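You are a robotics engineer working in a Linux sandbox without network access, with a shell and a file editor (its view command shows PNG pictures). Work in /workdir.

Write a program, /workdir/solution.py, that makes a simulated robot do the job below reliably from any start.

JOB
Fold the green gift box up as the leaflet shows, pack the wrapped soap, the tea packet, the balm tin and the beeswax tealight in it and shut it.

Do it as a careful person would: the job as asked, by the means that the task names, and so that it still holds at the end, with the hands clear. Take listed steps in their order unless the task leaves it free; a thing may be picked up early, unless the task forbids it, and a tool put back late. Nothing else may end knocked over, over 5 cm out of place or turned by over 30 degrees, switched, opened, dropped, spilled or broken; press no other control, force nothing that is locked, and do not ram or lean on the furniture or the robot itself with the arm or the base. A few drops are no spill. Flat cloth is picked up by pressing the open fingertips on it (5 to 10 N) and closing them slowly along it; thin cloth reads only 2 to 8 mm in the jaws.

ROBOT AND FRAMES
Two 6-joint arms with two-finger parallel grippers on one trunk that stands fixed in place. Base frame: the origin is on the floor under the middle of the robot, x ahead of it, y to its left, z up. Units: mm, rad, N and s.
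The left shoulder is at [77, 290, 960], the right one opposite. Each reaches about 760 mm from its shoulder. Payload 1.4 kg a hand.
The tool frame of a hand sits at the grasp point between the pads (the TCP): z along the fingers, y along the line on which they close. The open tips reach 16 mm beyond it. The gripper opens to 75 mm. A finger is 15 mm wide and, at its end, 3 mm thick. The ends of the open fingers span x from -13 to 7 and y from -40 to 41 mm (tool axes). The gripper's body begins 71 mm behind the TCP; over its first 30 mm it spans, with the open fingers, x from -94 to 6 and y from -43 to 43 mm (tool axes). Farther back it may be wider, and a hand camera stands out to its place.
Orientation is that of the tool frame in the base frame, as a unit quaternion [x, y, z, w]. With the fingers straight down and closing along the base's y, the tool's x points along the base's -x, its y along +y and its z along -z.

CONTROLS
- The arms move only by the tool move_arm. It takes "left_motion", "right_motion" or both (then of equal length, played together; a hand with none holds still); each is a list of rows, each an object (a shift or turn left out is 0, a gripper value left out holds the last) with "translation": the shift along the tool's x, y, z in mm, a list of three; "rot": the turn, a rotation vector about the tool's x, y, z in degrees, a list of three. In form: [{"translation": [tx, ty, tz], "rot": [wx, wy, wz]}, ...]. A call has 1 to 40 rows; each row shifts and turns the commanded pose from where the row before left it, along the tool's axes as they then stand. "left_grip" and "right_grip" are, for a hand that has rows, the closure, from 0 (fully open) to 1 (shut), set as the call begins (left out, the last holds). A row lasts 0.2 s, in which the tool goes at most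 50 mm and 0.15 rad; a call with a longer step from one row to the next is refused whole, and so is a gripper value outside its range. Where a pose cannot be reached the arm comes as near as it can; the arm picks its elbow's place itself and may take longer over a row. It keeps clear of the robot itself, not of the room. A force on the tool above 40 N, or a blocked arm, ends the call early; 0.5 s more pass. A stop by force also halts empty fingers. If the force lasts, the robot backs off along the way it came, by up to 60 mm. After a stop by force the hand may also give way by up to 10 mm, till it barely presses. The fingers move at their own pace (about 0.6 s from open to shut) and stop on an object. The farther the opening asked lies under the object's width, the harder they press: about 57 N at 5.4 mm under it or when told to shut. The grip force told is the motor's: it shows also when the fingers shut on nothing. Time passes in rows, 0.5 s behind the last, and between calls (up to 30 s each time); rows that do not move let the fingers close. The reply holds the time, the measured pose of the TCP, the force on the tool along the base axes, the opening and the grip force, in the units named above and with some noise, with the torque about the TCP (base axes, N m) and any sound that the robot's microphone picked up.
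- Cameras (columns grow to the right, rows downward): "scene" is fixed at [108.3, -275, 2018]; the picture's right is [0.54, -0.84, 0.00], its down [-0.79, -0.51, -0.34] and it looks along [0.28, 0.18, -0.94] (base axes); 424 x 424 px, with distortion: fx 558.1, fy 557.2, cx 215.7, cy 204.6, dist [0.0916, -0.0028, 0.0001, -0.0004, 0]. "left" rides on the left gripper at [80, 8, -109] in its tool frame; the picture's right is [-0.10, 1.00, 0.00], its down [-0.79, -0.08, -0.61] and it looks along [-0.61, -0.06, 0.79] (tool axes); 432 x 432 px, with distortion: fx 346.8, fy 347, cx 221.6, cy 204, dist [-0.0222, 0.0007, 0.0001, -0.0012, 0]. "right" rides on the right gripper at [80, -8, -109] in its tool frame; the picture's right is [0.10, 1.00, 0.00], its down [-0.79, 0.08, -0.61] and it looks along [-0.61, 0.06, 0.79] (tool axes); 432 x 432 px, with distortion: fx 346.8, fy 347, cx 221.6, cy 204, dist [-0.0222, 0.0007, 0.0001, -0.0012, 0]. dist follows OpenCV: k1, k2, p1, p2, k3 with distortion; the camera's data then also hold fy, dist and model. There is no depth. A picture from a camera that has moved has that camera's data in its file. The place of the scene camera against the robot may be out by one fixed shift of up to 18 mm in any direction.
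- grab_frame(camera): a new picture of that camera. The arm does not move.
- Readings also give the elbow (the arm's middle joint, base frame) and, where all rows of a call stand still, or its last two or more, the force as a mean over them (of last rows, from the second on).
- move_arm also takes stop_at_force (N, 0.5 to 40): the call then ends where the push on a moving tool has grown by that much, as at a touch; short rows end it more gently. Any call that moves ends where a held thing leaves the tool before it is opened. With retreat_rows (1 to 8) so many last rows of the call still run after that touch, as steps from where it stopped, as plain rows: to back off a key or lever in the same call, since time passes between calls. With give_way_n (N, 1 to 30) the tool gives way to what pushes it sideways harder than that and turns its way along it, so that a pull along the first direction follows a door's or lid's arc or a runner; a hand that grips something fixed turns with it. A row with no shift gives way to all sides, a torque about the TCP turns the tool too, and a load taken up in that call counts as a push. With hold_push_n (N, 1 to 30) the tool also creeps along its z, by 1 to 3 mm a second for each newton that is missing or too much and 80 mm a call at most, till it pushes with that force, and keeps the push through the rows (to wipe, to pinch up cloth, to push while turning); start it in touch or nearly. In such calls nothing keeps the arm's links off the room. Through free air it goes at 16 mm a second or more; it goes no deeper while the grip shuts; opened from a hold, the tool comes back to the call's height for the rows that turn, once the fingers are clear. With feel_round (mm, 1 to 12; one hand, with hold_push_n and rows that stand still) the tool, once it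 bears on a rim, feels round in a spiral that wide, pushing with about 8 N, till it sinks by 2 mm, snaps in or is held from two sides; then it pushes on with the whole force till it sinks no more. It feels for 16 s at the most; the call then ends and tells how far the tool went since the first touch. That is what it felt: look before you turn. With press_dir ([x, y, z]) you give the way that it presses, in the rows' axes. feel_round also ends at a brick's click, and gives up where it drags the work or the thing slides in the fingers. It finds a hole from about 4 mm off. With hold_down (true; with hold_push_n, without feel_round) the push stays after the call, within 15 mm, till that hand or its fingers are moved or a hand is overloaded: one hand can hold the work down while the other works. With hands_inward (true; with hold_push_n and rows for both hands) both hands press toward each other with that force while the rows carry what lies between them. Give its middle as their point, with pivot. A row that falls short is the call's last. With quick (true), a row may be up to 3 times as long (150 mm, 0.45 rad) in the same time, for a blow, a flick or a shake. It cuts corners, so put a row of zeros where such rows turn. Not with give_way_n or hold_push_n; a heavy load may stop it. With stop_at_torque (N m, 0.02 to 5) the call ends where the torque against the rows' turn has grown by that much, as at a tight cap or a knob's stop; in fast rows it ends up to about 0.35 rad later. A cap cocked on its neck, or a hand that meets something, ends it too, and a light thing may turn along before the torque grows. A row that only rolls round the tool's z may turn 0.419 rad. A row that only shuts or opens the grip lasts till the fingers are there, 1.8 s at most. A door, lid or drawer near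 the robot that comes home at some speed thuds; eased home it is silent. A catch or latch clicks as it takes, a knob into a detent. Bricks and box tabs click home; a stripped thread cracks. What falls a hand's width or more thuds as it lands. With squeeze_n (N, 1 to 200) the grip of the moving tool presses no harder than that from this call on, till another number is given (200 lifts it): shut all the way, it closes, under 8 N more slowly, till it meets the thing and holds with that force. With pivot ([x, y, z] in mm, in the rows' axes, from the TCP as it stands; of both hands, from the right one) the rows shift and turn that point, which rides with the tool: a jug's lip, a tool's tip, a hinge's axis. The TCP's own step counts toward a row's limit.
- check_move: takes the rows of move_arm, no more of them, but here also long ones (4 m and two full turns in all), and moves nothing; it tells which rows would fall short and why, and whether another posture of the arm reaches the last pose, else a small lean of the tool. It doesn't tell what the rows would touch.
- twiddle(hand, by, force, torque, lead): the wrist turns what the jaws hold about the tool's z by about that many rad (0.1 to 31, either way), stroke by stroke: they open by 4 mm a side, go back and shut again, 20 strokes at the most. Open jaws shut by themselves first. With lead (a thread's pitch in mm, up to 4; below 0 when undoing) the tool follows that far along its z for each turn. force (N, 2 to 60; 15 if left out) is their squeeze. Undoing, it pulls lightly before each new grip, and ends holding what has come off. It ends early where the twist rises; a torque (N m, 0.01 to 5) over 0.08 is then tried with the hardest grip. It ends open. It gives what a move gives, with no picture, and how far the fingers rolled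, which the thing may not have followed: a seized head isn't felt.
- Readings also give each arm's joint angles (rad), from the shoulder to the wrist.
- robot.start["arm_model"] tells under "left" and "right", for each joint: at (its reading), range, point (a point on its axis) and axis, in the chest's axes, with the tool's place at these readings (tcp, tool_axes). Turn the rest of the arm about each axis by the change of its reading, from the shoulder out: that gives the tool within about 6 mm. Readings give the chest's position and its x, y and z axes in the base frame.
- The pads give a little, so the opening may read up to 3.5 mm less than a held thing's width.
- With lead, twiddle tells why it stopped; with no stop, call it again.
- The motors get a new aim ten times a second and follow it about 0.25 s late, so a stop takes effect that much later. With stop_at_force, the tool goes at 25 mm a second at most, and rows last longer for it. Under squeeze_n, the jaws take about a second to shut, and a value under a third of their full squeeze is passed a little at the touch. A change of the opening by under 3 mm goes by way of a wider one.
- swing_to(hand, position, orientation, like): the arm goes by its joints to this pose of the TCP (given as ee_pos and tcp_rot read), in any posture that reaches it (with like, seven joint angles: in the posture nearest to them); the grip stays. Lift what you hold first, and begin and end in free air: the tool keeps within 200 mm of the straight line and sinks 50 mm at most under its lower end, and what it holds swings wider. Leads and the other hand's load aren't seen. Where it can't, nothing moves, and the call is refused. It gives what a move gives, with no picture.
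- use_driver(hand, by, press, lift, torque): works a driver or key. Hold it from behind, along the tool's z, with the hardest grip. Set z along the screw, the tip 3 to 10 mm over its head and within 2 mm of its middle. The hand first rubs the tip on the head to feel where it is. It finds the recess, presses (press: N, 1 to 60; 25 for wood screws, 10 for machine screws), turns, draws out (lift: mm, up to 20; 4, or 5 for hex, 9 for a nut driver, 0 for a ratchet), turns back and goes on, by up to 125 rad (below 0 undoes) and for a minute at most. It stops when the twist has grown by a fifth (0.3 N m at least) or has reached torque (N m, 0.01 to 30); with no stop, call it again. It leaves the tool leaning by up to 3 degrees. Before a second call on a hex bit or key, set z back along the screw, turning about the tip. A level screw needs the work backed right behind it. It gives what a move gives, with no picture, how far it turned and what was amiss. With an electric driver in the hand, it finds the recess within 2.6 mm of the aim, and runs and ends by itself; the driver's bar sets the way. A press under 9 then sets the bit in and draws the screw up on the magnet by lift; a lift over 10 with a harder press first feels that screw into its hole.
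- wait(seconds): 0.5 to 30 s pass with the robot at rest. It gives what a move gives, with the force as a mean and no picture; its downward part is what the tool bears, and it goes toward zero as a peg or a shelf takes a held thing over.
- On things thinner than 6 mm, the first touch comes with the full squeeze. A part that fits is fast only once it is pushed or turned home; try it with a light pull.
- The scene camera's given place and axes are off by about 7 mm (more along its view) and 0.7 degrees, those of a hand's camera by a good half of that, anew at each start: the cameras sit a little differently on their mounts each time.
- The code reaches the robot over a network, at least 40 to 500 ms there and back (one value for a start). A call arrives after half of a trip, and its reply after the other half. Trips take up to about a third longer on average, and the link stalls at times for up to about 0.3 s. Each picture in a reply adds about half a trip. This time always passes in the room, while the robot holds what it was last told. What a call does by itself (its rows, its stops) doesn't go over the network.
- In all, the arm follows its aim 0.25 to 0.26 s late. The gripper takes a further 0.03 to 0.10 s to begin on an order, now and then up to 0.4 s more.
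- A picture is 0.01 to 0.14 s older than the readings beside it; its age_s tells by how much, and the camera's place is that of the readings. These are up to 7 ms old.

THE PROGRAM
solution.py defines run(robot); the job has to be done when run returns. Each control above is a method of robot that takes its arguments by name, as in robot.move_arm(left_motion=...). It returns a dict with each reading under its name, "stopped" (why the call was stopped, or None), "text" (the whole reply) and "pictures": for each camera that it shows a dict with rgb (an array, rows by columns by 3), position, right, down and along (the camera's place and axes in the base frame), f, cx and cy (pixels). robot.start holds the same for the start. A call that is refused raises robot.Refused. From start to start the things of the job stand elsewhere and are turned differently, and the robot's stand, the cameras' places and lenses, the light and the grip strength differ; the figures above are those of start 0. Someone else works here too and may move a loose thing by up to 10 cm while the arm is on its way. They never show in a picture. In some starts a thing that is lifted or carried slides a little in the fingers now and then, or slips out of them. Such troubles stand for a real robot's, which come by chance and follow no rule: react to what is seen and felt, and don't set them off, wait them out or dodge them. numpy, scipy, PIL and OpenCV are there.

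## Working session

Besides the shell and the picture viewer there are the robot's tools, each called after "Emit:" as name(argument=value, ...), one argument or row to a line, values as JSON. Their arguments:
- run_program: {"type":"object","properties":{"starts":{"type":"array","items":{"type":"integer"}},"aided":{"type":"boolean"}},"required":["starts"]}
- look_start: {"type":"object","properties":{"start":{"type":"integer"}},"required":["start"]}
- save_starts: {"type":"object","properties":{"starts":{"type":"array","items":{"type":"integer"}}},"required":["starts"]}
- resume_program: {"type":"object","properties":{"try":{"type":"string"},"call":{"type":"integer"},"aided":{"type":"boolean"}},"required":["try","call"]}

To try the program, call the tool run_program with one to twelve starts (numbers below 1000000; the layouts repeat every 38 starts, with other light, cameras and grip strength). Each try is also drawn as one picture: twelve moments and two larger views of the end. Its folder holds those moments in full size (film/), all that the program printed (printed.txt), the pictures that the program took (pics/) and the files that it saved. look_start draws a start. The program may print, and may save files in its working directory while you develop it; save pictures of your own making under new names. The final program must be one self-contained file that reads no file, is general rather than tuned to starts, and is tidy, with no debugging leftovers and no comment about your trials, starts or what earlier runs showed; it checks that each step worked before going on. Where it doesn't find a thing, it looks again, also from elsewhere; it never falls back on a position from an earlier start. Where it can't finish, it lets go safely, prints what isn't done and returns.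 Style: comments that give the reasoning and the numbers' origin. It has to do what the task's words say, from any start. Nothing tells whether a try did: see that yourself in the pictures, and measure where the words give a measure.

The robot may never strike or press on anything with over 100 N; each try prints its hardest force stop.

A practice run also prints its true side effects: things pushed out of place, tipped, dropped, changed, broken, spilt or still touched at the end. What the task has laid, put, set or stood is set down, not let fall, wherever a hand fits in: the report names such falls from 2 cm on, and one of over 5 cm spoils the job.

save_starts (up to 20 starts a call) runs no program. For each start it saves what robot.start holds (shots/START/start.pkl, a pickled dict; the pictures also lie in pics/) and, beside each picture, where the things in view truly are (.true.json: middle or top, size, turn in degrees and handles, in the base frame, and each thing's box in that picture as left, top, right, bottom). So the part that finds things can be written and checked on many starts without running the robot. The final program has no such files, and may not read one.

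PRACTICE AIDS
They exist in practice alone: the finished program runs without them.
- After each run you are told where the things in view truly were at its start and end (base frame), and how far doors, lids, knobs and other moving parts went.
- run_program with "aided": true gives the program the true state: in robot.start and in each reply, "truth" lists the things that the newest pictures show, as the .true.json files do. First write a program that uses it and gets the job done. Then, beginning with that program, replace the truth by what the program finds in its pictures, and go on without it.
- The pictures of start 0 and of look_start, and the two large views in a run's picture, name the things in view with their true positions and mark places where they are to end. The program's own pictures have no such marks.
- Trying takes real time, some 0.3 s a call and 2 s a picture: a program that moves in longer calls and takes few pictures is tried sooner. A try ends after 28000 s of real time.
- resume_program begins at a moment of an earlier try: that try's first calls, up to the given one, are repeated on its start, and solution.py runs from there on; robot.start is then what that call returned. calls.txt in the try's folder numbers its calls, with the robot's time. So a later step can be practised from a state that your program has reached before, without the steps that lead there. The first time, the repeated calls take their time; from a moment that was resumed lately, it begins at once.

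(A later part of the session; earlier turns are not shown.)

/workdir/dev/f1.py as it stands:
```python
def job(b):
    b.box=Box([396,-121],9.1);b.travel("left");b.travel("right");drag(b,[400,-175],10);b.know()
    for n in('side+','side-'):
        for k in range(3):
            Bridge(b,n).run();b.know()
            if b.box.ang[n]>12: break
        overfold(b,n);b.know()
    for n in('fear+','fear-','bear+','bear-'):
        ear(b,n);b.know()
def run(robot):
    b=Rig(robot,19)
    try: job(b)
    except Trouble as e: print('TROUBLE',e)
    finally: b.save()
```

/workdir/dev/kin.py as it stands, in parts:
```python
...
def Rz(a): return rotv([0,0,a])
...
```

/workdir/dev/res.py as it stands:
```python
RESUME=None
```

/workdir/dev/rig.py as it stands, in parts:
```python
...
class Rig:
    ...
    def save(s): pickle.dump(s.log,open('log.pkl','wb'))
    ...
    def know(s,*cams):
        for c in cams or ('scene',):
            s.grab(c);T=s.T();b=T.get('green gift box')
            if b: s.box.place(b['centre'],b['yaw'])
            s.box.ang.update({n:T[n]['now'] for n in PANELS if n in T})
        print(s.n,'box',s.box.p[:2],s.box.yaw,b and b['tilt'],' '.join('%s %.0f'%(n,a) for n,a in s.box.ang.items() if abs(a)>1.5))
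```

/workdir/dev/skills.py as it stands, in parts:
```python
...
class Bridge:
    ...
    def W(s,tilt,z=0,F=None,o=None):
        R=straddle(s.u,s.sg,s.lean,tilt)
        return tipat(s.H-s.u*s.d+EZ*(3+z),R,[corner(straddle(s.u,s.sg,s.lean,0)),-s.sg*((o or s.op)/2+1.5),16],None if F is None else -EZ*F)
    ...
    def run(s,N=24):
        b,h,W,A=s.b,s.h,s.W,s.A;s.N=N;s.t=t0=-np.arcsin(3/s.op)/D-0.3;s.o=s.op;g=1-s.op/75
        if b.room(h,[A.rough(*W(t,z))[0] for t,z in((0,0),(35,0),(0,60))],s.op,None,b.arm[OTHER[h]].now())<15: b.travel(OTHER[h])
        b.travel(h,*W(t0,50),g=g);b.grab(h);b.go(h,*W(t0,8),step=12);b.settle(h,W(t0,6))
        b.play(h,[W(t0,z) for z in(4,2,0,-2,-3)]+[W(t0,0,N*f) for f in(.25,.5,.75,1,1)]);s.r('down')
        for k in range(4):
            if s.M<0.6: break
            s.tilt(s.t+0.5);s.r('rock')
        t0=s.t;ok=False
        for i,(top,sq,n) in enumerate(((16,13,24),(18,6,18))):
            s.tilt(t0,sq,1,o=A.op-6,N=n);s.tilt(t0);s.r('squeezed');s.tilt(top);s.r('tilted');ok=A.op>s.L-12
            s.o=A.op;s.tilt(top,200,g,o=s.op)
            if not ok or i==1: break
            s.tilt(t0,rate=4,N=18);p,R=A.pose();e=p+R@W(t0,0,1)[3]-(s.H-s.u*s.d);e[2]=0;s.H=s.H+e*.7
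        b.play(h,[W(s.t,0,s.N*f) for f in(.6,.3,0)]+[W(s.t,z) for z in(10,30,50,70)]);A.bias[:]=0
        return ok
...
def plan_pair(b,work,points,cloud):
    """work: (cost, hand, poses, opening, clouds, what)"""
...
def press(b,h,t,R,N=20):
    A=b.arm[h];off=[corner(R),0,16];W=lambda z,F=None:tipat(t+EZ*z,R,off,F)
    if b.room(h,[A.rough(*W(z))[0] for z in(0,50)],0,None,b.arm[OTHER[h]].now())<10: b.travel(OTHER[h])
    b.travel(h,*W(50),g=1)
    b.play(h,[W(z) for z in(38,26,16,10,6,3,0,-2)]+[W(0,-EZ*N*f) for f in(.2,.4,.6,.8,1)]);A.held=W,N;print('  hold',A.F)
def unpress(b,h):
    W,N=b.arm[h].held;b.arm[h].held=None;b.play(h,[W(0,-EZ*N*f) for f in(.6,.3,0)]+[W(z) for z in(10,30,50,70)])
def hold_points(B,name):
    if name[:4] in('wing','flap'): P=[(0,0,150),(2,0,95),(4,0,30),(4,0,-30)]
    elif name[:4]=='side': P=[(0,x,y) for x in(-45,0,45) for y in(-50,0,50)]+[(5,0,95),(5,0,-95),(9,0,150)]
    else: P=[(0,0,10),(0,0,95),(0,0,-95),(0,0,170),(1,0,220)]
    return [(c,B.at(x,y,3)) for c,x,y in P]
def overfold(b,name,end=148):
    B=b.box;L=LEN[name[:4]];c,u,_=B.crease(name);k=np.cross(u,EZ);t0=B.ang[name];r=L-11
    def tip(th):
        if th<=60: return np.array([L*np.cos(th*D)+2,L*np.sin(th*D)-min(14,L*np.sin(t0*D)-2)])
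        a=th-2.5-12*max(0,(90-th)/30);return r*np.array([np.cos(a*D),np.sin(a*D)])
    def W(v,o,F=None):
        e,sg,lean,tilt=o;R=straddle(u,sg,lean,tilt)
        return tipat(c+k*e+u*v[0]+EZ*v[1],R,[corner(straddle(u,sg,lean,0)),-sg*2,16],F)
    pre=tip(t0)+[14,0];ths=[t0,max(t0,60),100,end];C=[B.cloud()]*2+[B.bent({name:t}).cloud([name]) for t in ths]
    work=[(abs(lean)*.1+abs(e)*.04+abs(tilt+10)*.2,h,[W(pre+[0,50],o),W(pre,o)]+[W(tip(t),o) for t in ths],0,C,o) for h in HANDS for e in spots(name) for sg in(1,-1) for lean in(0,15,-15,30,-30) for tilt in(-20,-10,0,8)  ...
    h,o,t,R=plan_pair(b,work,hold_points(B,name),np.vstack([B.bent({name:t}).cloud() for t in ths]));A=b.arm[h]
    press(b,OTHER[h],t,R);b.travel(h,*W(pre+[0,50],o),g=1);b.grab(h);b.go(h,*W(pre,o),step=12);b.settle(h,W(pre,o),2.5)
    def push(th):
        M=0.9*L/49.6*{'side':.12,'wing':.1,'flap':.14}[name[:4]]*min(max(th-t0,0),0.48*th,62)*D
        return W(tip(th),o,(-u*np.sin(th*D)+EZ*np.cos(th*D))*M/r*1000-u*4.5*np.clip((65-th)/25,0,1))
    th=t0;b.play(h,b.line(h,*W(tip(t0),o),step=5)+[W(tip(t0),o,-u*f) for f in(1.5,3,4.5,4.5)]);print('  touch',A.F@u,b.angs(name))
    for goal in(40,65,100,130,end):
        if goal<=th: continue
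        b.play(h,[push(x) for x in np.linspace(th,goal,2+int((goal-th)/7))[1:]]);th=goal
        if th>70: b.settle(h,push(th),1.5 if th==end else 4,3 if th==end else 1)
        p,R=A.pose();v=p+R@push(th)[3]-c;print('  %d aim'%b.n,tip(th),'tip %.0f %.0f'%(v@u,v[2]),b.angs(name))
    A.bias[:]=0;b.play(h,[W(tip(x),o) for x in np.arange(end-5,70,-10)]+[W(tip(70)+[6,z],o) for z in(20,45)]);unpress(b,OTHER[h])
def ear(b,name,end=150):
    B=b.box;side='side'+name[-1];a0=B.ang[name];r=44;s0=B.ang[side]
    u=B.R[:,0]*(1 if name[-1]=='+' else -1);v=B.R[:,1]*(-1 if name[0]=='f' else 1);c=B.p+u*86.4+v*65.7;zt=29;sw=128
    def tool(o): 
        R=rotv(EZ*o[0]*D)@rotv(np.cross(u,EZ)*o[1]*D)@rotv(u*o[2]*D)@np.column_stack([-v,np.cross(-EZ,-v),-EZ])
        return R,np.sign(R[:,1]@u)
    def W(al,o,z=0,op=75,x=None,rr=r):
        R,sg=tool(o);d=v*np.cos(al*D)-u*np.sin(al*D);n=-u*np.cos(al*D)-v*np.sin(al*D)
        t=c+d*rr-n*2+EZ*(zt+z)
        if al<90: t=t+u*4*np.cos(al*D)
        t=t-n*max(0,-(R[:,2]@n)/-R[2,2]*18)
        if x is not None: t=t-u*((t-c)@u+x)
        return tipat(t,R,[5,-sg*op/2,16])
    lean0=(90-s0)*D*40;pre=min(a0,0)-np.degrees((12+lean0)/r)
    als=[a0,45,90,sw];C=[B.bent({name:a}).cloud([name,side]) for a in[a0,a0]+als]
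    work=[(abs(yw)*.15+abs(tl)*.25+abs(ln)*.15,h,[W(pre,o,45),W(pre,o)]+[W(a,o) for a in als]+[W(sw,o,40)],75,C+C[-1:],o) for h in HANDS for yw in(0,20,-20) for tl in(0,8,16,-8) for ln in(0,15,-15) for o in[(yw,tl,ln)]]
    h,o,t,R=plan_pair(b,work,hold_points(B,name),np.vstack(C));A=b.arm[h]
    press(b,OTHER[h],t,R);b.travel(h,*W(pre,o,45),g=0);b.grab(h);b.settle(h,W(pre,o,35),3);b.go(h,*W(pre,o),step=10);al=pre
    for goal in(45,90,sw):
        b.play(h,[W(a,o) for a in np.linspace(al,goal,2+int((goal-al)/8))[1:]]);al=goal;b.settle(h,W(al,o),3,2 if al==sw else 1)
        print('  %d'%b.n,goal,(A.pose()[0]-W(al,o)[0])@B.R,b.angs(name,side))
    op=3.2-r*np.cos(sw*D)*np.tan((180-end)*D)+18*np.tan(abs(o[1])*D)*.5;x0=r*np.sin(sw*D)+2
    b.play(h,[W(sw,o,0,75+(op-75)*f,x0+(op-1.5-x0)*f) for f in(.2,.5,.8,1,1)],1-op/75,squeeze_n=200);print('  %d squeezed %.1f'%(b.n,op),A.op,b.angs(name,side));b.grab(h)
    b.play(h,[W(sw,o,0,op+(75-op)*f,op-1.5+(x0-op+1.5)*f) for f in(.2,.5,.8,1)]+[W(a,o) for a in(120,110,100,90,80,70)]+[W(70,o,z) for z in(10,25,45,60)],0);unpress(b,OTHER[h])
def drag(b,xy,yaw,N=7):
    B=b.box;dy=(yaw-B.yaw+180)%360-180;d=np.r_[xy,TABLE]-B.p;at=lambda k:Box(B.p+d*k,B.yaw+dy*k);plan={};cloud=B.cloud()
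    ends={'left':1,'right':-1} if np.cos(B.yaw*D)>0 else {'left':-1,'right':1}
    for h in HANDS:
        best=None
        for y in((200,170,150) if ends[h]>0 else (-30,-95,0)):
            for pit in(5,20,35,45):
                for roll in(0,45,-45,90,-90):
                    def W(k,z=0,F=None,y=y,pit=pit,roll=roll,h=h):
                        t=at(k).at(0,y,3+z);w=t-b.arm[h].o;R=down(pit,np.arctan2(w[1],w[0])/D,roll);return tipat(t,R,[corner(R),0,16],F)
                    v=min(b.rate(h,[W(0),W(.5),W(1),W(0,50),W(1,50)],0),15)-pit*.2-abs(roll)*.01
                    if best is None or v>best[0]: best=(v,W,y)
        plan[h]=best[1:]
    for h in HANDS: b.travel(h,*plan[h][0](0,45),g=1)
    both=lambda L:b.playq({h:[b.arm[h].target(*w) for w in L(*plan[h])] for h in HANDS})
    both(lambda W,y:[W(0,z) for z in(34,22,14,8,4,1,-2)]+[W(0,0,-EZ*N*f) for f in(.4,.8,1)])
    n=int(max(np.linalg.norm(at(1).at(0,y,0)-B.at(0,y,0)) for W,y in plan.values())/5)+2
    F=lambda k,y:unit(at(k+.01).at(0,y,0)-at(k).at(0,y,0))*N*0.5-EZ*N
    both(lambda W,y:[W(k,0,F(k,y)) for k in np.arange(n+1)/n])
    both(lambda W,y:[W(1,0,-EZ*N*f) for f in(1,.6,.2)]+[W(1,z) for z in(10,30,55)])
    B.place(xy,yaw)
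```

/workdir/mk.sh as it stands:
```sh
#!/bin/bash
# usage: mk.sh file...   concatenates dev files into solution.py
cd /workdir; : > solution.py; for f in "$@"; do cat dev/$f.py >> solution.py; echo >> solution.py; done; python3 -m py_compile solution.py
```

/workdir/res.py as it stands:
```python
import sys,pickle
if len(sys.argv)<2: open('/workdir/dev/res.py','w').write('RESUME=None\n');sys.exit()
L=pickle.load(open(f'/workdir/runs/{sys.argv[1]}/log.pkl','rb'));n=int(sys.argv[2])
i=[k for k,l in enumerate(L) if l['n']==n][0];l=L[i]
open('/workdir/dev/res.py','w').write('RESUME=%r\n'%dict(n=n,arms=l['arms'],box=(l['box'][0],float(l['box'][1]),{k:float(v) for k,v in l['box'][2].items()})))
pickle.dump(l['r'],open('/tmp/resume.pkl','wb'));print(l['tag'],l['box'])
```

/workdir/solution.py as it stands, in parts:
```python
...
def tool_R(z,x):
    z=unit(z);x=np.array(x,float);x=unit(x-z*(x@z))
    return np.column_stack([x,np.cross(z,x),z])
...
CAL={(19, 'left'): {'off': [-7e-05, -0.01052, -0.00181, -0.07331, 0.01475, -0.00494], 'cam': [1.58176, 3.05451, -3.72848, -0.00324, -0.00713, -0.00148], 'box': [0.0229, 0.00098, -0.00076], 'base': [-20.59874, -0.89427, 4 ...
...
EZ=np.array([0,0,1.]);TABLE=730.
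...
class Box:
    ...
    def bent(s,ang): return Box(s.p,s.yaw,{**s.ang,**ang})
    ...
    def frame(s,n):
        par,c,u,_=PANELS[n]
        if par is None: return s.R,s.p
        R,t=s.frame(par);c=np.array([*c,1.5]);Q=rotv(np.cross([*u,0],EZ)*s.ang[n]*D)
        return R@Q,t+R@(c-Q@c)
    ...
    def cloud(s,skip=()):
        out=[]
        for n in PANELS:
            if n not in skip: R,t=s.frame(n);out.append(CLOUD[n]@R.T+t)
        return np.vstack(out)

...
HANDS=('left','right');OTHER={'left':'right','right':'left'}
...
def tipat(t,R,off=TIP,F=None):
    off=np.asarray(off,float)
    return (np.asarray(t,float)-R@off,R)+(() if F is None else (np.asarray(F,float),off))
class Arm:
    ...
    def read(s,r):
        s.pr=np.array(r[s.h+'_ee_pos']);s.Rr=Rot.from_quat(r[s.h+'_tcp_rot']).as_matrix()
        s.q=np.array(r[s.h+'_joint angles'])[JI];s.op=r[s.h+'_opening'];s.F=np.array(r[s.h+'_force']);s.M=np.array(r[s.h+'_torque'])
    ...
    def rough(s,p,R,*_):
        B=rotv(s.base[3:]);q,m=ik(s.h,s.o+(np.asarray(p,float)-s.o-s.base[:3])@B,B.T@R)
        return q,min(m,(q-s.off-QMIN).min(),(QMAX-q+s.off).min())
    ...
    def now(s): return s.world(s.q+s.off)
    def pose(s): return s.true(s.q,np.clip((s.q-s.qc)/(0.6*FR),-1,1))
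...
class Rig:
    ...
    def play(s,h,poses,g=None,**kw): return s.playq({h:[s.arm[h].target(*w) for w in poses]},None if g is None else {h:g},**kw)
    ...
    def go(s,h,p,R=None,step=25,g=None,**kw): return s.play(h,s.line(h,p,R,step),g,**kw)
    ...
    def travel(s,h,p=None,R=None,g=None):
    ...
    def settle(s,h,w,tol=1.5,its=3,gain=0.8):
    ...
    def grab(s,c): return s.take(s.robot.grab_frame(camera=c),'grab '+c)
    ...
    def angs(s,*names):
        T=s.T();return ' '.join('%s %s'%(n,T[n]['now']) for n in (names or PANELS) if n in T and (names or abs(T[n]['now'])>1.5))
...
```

View /workdir/runs/028_start19/film.png

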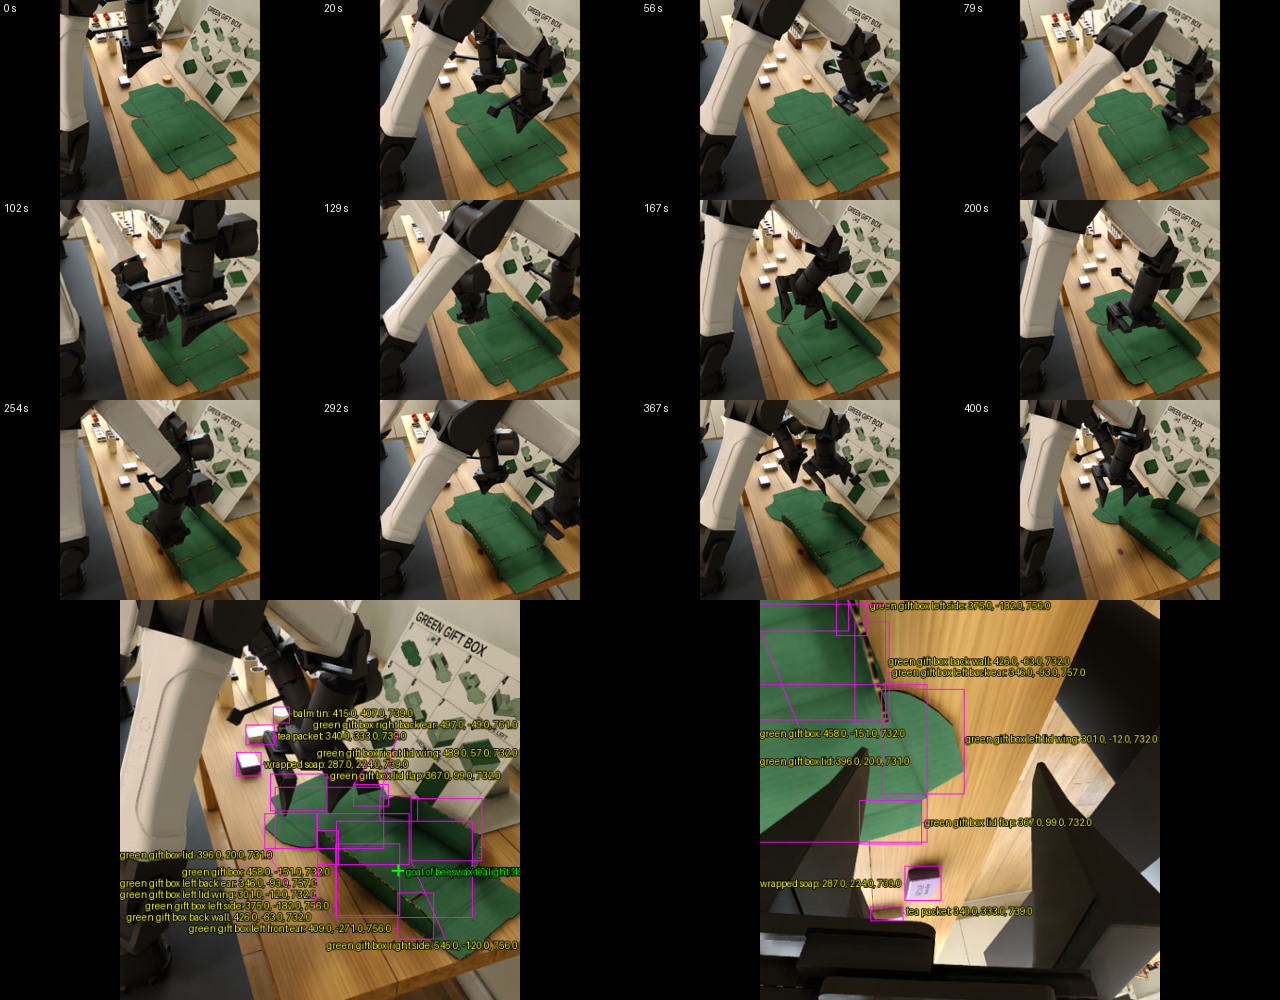

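```bash
cd /workdir; python3 - <<'E'
s=open('dev/skills.py').read()
old=s[s.index("def ear("):s.index("def drag(")]
new='''def ear_pose(B,name,al,o,z=0):
    """pinch on an ear that stands at al; o: camera side, lean in the ear's plane, lean of the side wall"""
    sg,lean,inw=o;side='side'+name[-1];sx=1 if name[-1]=='+' else -1;sy=-1 if name[0]=='f' else 1
    lim=np.degrees(np.arcsin(min(1,2.5/max(59*np.sin(max(al,0)*D),1))))
    R,t=B.bent({side:90+min(inw,lim),name:al}).frame(name)
    up=np.array([sx,0,0.]);out=np.array([0,sy,0.]);zt=-(up*np.cos(lean*D)+out*np.sin(lean*D))
    T=R@tool_R(zt,out*sg);p=t+R@(np.array([sx*116,sy*(65.7+32),1.5]))
    return tipat(p-T[:,2]*z,T)
def ear(b,name,end=150):
    B=b.box;side='side'+name[-1];a0=B.ang[name];als=[a0,20,50,90,120,end]
    C=[B.bent({name:a}).cloud([name]) for a in[a0]+als+[85]]
    work=[(abs(ln)*.1+abs(inw+2)*.2,h,[ear_pose(B,name,a0,o,50)]+[ear_pose(B,name,a,o) for a in als]+[ear_pose(B,name,85,o,50)],20,C,o) for h in HANDS for sg in(1,-1) for ln in(0,12,24,36,-12,-24) for inw in(-10,-2,10) for o in[(sg,ln,inw)]]
    h,o,t,R=plan_pair(b,work,hold_points(B,name),np.vstack(C));A=b.arm[h];W=lambda a,z=0:ear_pose(B,name,a,o,z)
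    press(b,OTHER[h],t,R);b.travel(h,*W(a0,50),g=.4);b.grab(h);b.settle(h,W(a0,35),3);b.go(h,*W(a0),step=10);b.settle(h,W(a0),2)
    b.play(h,[W(a0)]*4,1,squeeze_n=40);print('  %d pinched'%b.n,A.op,b.angs(name,side));al=a0
    for goal in(45,90,end):
        b.play(h,[W(a) for a in np.linspace(al,goal,2+int((goal-al)/6))[1:]]);al=goal;b.settle(h,W(al),3,2 if al==end else 1)
        print('  %d'%b.n,goal,(A.pose()[0]-W(al)[0])@B.R,'op',A.op,'M',A.M[2],b.angs(name,side))
    b.grab(h);A.bias[:]=0;b.play(h,[W(a) for a in np.arange(end-6,87,-6)]);b.play(h,[W(88)]*3+[W(88,z) for z in(10,25,45,60)],.7,squeeze_n=200);unpress(b,OTHER[h])
'''
s=s.replace(old,new)
s=s.replace("((16,13,24),(18,6,18))","((16,13,24),(18,13,24))").replace("rate=4,N=18","rate=4,N=20")
s=s.replace("""        if th<=60: return np.array([L*np.cos(th*D)+2,L*np.sin(th*D)-min(14,L*np.sin(t0*D)-2)])
        a=th-2.5-12*max(0,(90-th)/30);return r*np.array([np.cos(a*D),np.sin(a*D)])""","""        if th<=90: return np.array([L*np.cos(th*D)+2,L*np.sin(th*D)-min(11,L*np.sin(t0*D)-2)])
        a=th-2.5;return r*np.array([np.cos(a*D),np.sin(a*D)])""")
s=s.replace("""        M=0.9*L/49.6*{'side':.12,'wing':.1,'flap':.14}[name[:4]]*min(max(th-t0,0),0.48*th,62)*D
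        return W(tip(th),o,(-u*np.sin(th*D)+EZ*np.cos(th*D))*M/r*1000-u*4.5*np.clip((65-th)/25,0,1))""","""        return W(tip(th),o,(-u*np.sin(th*D)+EZ*np.cos(th*D))*np.clip((th-t0)/6,0,3)-u*4.5*np.clip((85-th)/45,0,1))""")
s=s.replace("1.5 if th==end else 4,3 if th==end else 1","1.5 if th==end else 4,5 if th==end else 1")
open('dev/skills.py','w').write(s)
E
./mk.sh kin cam cal0 res model rig skills f1; cat > /tmp/earm.py <<'E'
import pickle
exec(open('/workdir/solution.py').read())
class R: start=pickle.load(open('/workdir/shots/19/start.pkl','rb'))
b=Rig(R(),None)
for xc,yc,yaw in((380,-170,0),(420,-170,0),(460,-170,0),(500,-170,0),(460,-100,0),(460,-240,0)):
  B=Box([xc,yc],yaw,{'side+':88,'side-':88});b.box=B;print(xc,yc,yaw)
  for name in('fear+','bear+','fear-','bear-'):
    out=[]
    for h in HANDS:
      best=[]
      for sg in(1,-1):
        for ln in(0,12,24,36,-12,-24):
          for inw in(-10,-2,10):
            o=(sg,ln,inw);als=[-10,20,50,90,120,150]
            P=[ear_pose(B,name,-10,o,45)]+[ear_pose(B,name,a,o) for a in als]+[ear_pose(B,name,88,o,45)]
            m=min(b.arm[h].rough(*w)[1] for w in P);best.append((round(m,2),o))
      best.sort(reverse=True);out.append((h,best[0],[x for x in best if abs(x[1][1])<=12][0]))
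    print('  ',name,*[f'{h} {a[0]} {a[1]} | {c[0]} {c[1]}   ' for h,a,c in out])
E
python3 /tmp/earm.py
```

```text
380 -170 0
   fear+ left -1.35 (-1, -12, 10) | -1.35 (-1, -12, 10)    right 0.51 (1, 0, 10) | 0.51 (1, 0, 10)   
   bear+ left -0.41 (1, 12, 10) | -0.41 (1, 12, 10)    right -0.07 (1, -12, 10) | -0.07 (1, -12, 10)   
   fear- left -0.59 (-1, -12, -10) | -0.59 (-1, -12, -10)    right 0.5 (-1, 12, 10) | 0.5 (-1, 12, 10)   
   bear- left -0.59 (-1, 0, 10) | -0.59 (-1, 0, 10)    right 0.65 (-1, 12, -10) | 0.65 (-1, 12, -10)   
420 -170 0
   fear+ left -1.59 (-1, -12, 10) | -1.59 (-1, -12, 10)    right 0.5 (1, 0, 10) | 0.5 (1, 0, 10)   
   bear+ left -0.67 (1, 12, 10) | -0.67 (1, 12, 10)    right -0.07 (1, 0, -2) | -0.07 (1, 0, -2)   
   fear- left -0.72 (-1, -24, -10) | -0.73 (-1, -12, -10)    right 0.5 (-1, 12, -2) | 0.5 (-1, 12, -2)   
   bear- left -0.52 (-1, 0, 10) | -0.52 (-1, 0, 10)    right 0.61 (-1, 0, -2) | 0.61 (-1, 0, -2)   
460 -170 0
   fear+ left -1.83 (-1, -12, 10) | -1.83 (-1, -12, 10)    right 0.37 (1, 12, 10) | 0.37 (1, 12, 10)   
   bear+ left -0.94 (1, 12, 10) | -0.94 (1, 12, 10)    right -0.08 (1, 0, 10) | -0.08 (1, 0, 10)   
   fear- left -0.87 (-1, -24, -10) | -0.89 (-1, -12, -10)    right 0.49 (-1, 12, -10) | 0.49 (-1, 12, -10)   
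   bear- left -0.48 (-1, -12, 10) | -0.48 (-1, -12, 10)    right 0.63 (-1, 0, -10) | 0.63 (-1, 0, -10)   
500 -170 0
   fear+ left -2.09 (-1, -12, 10) | -2.09 (-1, -12, 10)    right 0.37 (1, 12, 10) | 0.37 (1, 12, 10)   
   bear+ left -1.19 (-1, -12, 10) | -1.19 (-1, -12, 10)    right -0.15 (1, 12, 10) | -0.15 (1, 12, 10)   
   fear- left -0.92 (1, 0, -10) | -0.92 (1, 0, -10)    right 0.47 (-1, 12, -10) | 0.47 (-1, 12, -10)   
   bear- left -0.46 (-1, -12, 10) | -0.46 (-1, -12, 10)    right 0.67 (-1, 0, -10) | 0.67 (-1, 0, -10)   
460 -100 0
   fear+ left -1.31 (-1, -12, 10) | -1.31 (-1, -12, 10)    right 0.53 (1, 12, 10) | 0.53 (1, 12, 10)   
   bear+ left -0.47 (1, 12, 10) | -0.47 (1, 12, 10)    right -0.3 (1, 12, 10) | -0.3 (1, 12, 10)   
   fear- left -0.24 (-1, -24, -10) | -0.27 (-1, -12, -10)    right 0.26 (-1, 24, -10) | 0.23 (-1, 12, 10)   
   bear- left -0.33 (-1, 0, 10) | -0.33 (-1, 0, 10)    right 0.49 (-1, 0, -2) | 0.49 (-1, 0, -2)   
460 -240 0
   fear+ left -2.38 (-1, -12, 10) | -2.38 (-1, -12, 10)    right 0.33 (1, 0, 10) | 0.33 (1, 0, 10)   
   bear+ left -1.39 (-1, -12, 10) | -1.39 (-1, -12, 10)    right 0.06 (1, 0, 10) | 0.06 (1, 0, 10)   
   fear- left -1.38 (1, 0, -10) | -1.38 (1, 0, -10)    right 0.63 (-1, 12, -10) | 0.63 (-1, 12, -10)   
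   bear- left -0.68 (-1, -12, -2) | -0.68 (-1, -12, -2)    right 0.83 (-1, 0, -10) | 0.83 (-1, 0, -10)   
```

```bash
cd /workdir; python3 - <<'E'
s=open('dev/skills.py').read()
s=s.replace("    sg,lean,inw=o;side=","    sg,lean,inw,first=o;side=")
s=s.replace("T=R@tool_R(zt,out*sg);p=","T=Rz(sx*sy*max(first-al,0)*D)@R@tool_R(zt,out*sg);p=")
s=s.replace("(abs(ln)*.1+abs(inw+2)*.2,h,","(abs(ln)*.1+abs(inw+2)*.2+max(first-a0,0)*.1,h,")
s=s.replace("for inw in(-10,-2,10) for o in[(sg,ln,inw)]]","for inw in(-2,) for first in(-30,10,25) for o in[(sg,ln,inw,first)]]")
open('dev/skills.py','w').write(s)
open('dev/f1.py','w').write('''def job(b):
    if not RESUME:
        b.box=Box([396,-121],9.1);b.travel("left");b.travel("right");drag(b,[400,-175],10)
    b.know()
    for n in('side+','side-'):
        for k in range(3):
            if b.box.ang[n]>10: break
            Bridge(b,n).run();b.know()
        if b.box.ang[n]<70: overfold(b,n);b.know()
    for n in('fear+','fear-','bear+','bear-'):
        if b.box.ang[n]<70: ear(b,n);b.know()
def run(robot):
    b=Rig(robot,19)
    try: job(b)
    except Trouble as e: print('TROUBLE',e)
    finally: b.save()
''')
E
python3 res.py 028_start19 127; ./mk.sh kin cam cal0 res model rig skills f1; echo 'G["RESUME"] and G["RESUME"]["box"][2].update({"side-":84,"fear-":-11,"bear-":-11})' > dev/fakex.py;  python3 /tmp/fake.py 19 | grep -v "^  "
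```

```text
move ([399.0, -169.0, 730.0], 8.0, {'base': 0.0, 'front': 0.0, 'top': -0.0, 'inner': -0.0, 'back': 0.1, 'lid': -0.1, 'flap': 0.2, 'side+': 76.2, 'fear+': -1.3, 'bear+': -1.2, 'wing+': 0.1, 'side-': 14.7, 'fear-': 0.1, 'bear-': 0.2, 'wing-': 0.1})
pair right [14.2 24.3 26.4] (1, 24, -2, -30) [ -0. 170.   3.] pitch 10
pair right [10.2 29.1 46. ] (-1, 0, -2, -30) [ -0. 170.   3.] pitch 10
pair right [ 4.1 24.   4.5] (1, 0, -2, -30) [ -0. 220.   3.] pitch 10
pair right [10.2 15.5 21.5] (-1, 0, -2, -30) [ -0. 220.   3.] pitch 38
calls 44 cpu 8
```

Emit:
resume_program(
  try="028_start19",
  call=127,
  aided=true,
)

```text
start 19: the program ran to its end; ended at 429 s after 86 calls; force stops 0; side effects: none; picture: runs/029_start19/film.png
truly, at the start (base frame, mm): green gift box middle [396.0, -121.0, 731.0], turned 9.0 degrees; wrapped soap middle [287.0, 224.0, 739.0], turned -91.0 degrees; green gift box inside top [395.0, -120.0, 733.0], turned 9.0 degrees; tea packet middle [340.0, 333.0, 739.0], turned -2.0 degrees; balm tin middle [415.0, 407.0, 739.0], turned -110.0 degrees; beeswax tealight middle [462.0, 180.0, 738.0], turned -125.0 degrees; green gift box left back ear middle [272.0, -47.0, 731.0], turned to 0.0 degrees (shut 90.0, open 0.0); green gift box left lid wing middle [268.0, 46.0, 731.0], turned to 0.0 degrees (shut 90.0, open 0.0); green gift box lid flap middle [354.0, 142.0, 731.0], turned to 0.0 degrees (shut 90.0, open 0.0); green gift box back wall middle [381.0, -29.0, 731.0], turned to -0.0 degrees (shut 90.0, open 0.0); green gift box lid middle [367.0, 59.0, 731.0], turned to -0.0 degrees (shut 90.0, open 0.0); green gift box left side middle [286.0, -139.0, 731.0], turned to 0.0 degrees (shut 90.0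, open 0.0); green gift box right lid wing middle [466.0, 77.0, 731.0], turned to 0.0 degrees (shut 90.0, open 0.0); green gift box left front ear middle [301.0, -232.0, 731.0], turned to -0.0 degrees (shut 90.0, open 0.0); green gift box right back ear middle [491.0, -12.0, 731.0], turned to 0.0 degrees (shut 90.0, open 0.0); mould tube middle [302.0, 520.0, 772.0], turned -90.0 degrees
truly, at the end (base frame, mm): green gift box middle [407.0, -168.0, 732.0], turned 10.0 degrees; wrapped soap middle [287.0, 224.0, 739.0], turned -91.0 degrees; green gift box inside top [406.0, -167.0, 733.0], turned 10.0 degrees; tea packet middle [340.0, 333.0, 739.0], turned -2.0 degrees; balm tin middle [415.0, 407.0, 739.0], turned -110.0 degrees; beeswax tealight middle [462.0, 180.0, 738.0], turned -125.0 degrees; green gift box left back ear middle [334.0, -109.0, 758.0], turned to 78.9 degrees (shut 90.0, open 0.0); green gift box lid flap middle [360.0, 94.0, 732.0], turned to 0.2 degrees (shut 90.0, open 0.0); green gift box lid middle [375.0, 11.0, 731.0], turned to 0.0 degrees (shut 90.0, open 0.0); green gift box left side middle [320.0, -184.0, 756.0], turned to 86.7 degrees (shut 90.0, open 0.0); green gift box back wall middle [390.0, -76.0, 732.0], turned to -0.1 degrees (shut 90.0, open 0.0); green gift box right lid wing middle [473.0, 32.0, 732.0], turned to 0.2 degrees (shut 90.0, open 0.0); green gift box left lid wing middle [275.0, -3.0, 732.0], turned to 0.2 degrees (shut 90.0, open 0.0); green gift box right back ear middle [460.0, -88.0, 762.0], turned to 81.6 degrees (shut 90.0, open 0.0); green gift box left front ear middle [361.0, -246.0, 758.0], turned to 84.9 degrees (shut 90.0, open 0.0); green gift box right side middle [498.0, -152.0, 755.0],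 turned to 75.1 degrees (shut 90.0, open 0.0)
truly, parts that move: green gift box left back ear turns from 90 (shut) to 0 (open) degrees: 0 at the start, -44.6 to 150.9 on the way, 78.9 at the end; green gift box left lid wing turns from 90 (shut) to 0 (open) degrees: 0 at the start, 0 to 0.2 on the way, 0.2 at the end; green gift box lid flap turns from 90 (shut) to 0 (open) degrees: 0 at the start, 0 to 0.2 on the way, 0.2 at the end; green gift box back wall turns from 90 (shut) to 0 (open) degrees: -0 at the start, -1.1 to 1.3 on the way, -0.1 at the end; green gift box lid turns from 90 (shut) to 0 (open) degrees: -0 at the start, -0.2 to 0.8 on the way, 0 at the end; green gift box left side turns from 90 (shut) to 0 (open) degrees: 0 at the start, 0 to 151 on the way, 86.7 at the end; green gift box right lid wing turns from 90 (shut) to 0 (open) degrees: 0 at the start, 0 to 0.2 on the way, 0.2 at the end; green gift box left front ear turns from 90 (shut) to 0 (open) degrees: -0 at the start, -44.6 to 151 on the way, 84.9 at the end
128 box [ 398. -169.] 8.0 0 side+ 75 side- 86 fear- -19 bear- -19
pair right [14.7 24.5 26.4] (1, 24, -2, -30) [ -0. 170.   3.] pitch 10
  hold [ 0.2 -1.8 16.5]
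  140 pinched 2.0 fear+ -1.4 side+ 88.0
  142 45 [ 2.3 -1.1  0.3] op 2.0 M 0.07 fear+ 46.1 side+ 88.2
  144 90 [ 3.1 -0.6 -0.1] op 2.0 M 0.03 fear+ 91.7 side+ 88.7
  147 150 [ 2.1 -2.2  1.6] op 2.0 M -0.05 fear+ 150.7 side+ 88.4
152 box [ 398. -169.] 8.0 0 side+ 76 fear+ 85 side- 86 fear- -19 bear- -19
pair right [ 9.5 29.1 46. ] (-1, 0, -2, -30) [ -0. 170.   3.] pitch 10
  hold [ 1.1 -0.8 16.6]
  162 pinched 2.3 fear- -18.7 side- 86.7
  164 45 [-0.5  0.4 -1.1] op 2.3 M -0.09 fear- 45.4 side- 88.7
  165 90 [-0.9 -2.5 -0.5] op 2.3 M -0.05 fear- 90.0 side- 89.4
  168 150 [-0.2 -3.3  1.8] op 2.3 M 0.11 fear- 150.9 side- 89.1
173 box [ 398. -169.] 8.0 0 side+ 76 fear+ 85 side- 86 fear- 85 bear- -19
pair right [ 5.1 24.6  6.3] (1, 0, -2, -30) [ -0. 220.   3.] pitch 10
  hold [ 0.9 -0.7 15.3]
  182 pinched 2.1 bear+ -0.7 side+ 88.3
  184 45 [-0.4 -0.8 -1.4] op 2.1 M -0.07 bear+ 46.1 side+ 87.9
  185 90 [ 0.6 -1.6 -0.7] op 2.1 M -0.13 bear+ 90.4 side+ 87.9
  188 150 [ 3.1  0.6 -1.4] op 2.4 M -1.27 bear+ 144.6 side+ 88.2
193 box [ 407. -168.] 10.0 0 side+ 75 fear+ 85 bear+ 82 side- 86 fear- 85 bear- -19
pair right [ 7.9 25.8  7.5] (-1, -12, -2, -30) [  0. 220.   3.] pitch 25
  hold [ 1.5 -1.4 16.6]
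  204 pinched 2.2 bear- -19.2 side- 87.9
  206 45 [-0.4  0.  -0.2] op 2.2 M 0.09 bear- 46.1 side- 88.3
  207 90 [ 0.8 -0.7 -0.7] op 2.2 M 0.15 bear- 90.4 side- 88.6
  208 150 [ 0.7 -1.4 -0.1] op 2.2 M 0.1 bear- 149.9 side- 88.2
213 box [ 407. -168.] 10.0 0 side+ 75 fear+ 85 bear+ 82 side- 87 fear- 85 bear- 79
```

```bash
cd /workdir; cat > /tmp/gap.py <<'E'
import pickle,sys
exec(open('/workdir/solution.py').read())
L=pickle.load(open(f'/workdir/runs/{sys.argv[1]}/log.pkl','rb'))
for l in L:
    r=l['r']
    if 'left_ee_pos' not in r or not int(sys.argv[2])<=l['n']<=int(sys.argv[3]): continue
    A={h:Arm(h,r,CAL.get((19,h))) for h in HANDS};a,b=A['left'].now(),A['right'].now()
    d=cdist(a[:,:3],b[:,:3])-a[:,3:]-b[:,3];i,j=np.unravel_index(d.argmin(),d.shape)
    print(l['n'],'gap %.0f'%d.min(),i,a[i],j,b[j],len(a),r['left_force'],r['right_force'],r['right_torque'],A['left'].pose()[0],np.round(A['right'].q,2))
E
python3 /tmp/gap.py 029_start19 180 192; ls runs/029_start19/pics | head -40; ls runs/029_start19/film
```

```text
180 gap 48 31 [407.8  60.7 829.6  18. ] 42 [457.8  21.8 887.8  20. ] 57 [0.5, -0.2, 17.4] [-4.7, -2.5, 1.0] [-0.01, 0.05, -0.05] [361.2  55.2 748.6] [0.4 1.1 1.1 1.1 1.6 1.8]
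181 gap 49 31 [407.8  60.8 829.6  18. ] 42 [457.3  20.8 889.3  20. ] 57 [-0.1, 0.2, 16.5] [0.8, -0.3, -2.2] [-0.01, -0.04, -0.05] [361.3  55.1 748.6] [0.4 1.1 1.1 1.1 1.6 1.8]
182 gap 48 31 [407.8  60.8 829.6  18. ] 42 [456.6  21.4 888.4  20. ] 57 [-0.1, -1.1, 17.4] [-2.0, -2.1, -0.2] [0.11, -0.04, -0.03] [361.3  55.1 748.6] [0.4 1.1 1.1 1.1 1.6 1.8]
183 gap 54 30 [394.7  44.  829.9  18. ] 42 [386.2 -25.5 890.4  20. ] 57 [-0.4, -1.2, 16.9] [-8.0, -3.6, 1.4] [0.02, -0.05, -0.07] [361.5  55.  749. ] [0.4 1.1 1.  1.2 1.6 1. ]
184 gap 59 30 [394.7  44.  829.9  18. ] 42 [383.2 -30.3 890.7  20. ] 57 [-0.1, -0.1, 17.5] [-6.7, -3.3, 0.4] [-0.05, 0.0, -0.07] [361.5  55.  749. ] [0.4 1.1 0.9 1.2 1.6 1. ]
185 gap 76 30 [394.7  44.  829.9  18. ] 13 [452.1 -49.9 852.9  18. ] 57 [0.2, 0.2, 17.4] [-8.7, -4.6, 0.3] [-0.03, -0.06, -0.13] [361.5  55.  749. ] [0.5 1.1 0.9 1.2 1.6 0.2]
186 gap 66 30 [394.9  44.  829.9  18. ] 16 [459.6 -31.7 852.4  18. ] 57 [-0.8, -1.2, 17.0] [8.5, 5.0, 1.7] [0.03, 0.0, -1.01] [361.6  54.9 749. ] [ 0.5  1.1  0.9  1.2  1.6 -0.7]
187 gap 66 30 [394.8  44.1 829.8  18. ] 16 [458.  -31.9 853.1  18. ] 57 [-0.5, -1.5, 16.0] [4.6, 3.0, 0.5] [0.0, -0.07, -1.26] [361.2  54.7 749. ] [ 0.5  1.1  0.9  1.2  1.6 -0.8]
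188 gap 65 30 [394.8  44.1 829.8  18. ] 16 [456.3 -31.8 853.6  18. ] 57 [0.1, -1.1, 15.9] [5.3, 3.5, -0.3] [-0.09, 0.0, -1.27] [361.2  54.7 749. ] [ 0.5  1.1  0.9  1.2  1.6 -0.8]
190 gap 79 30 [395.   44.  829.9  18. ] 13 [456.1 -50.4 853.2  18. ] 57 [0.0, -0.3, 16.5] [0.6, 1.0, -1.0] [-0.02, 0.05, 0.06] [361.6  54.5 749. ] [0.5 1.1 0.9 1.2 1.6 0.2]
191 gap 104 30 [395.   44.  829.9  18. ] 13 [460.  -51.7 909.   18. ] 57 [-0.4, 0.2, 15.5] [-1.0, 0.1, -1.7] [0.09, -0.06, -0.05] [361.6  54.5 749. ] [0.4 1.1 0.7 1.4 1.6 0.2]
192 gap 72 30 [400.6  38.8 902.3  18. ] 13 [457.7 -52.7 909.3  18. ] 57 [-0.9, -0.2, -2.8] [0.2, 0.6, -2.6] [0.06, -0.01, -0.06] [369.1  47.  820.5] [0.4 1.1 0.7 1.4 1.6 0.2]
159_scene.json
159_scene.png
164_right.json
164_right.png
181_right.json
181_right.png
186_scene.json
186_scene.png
190_right.json
190_right.png
205_right.json
205_right.png
209_scene.json
209_scene.png
213_right.json
213_right.png
226_right.json
226_right.png
231_scene.json
231_scene.png
235_right.json
235_right.png
248_right.json
248_right.png
253_scene.json
253_scene.png
00_0s.png
01_28s.png
02_52s.png
03_77s.png
04_106s.png
05_139s.png
06_182s.png
07_237s.png
08_281s.png
09_333s.png
10_384s.png
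11_429s.png
```

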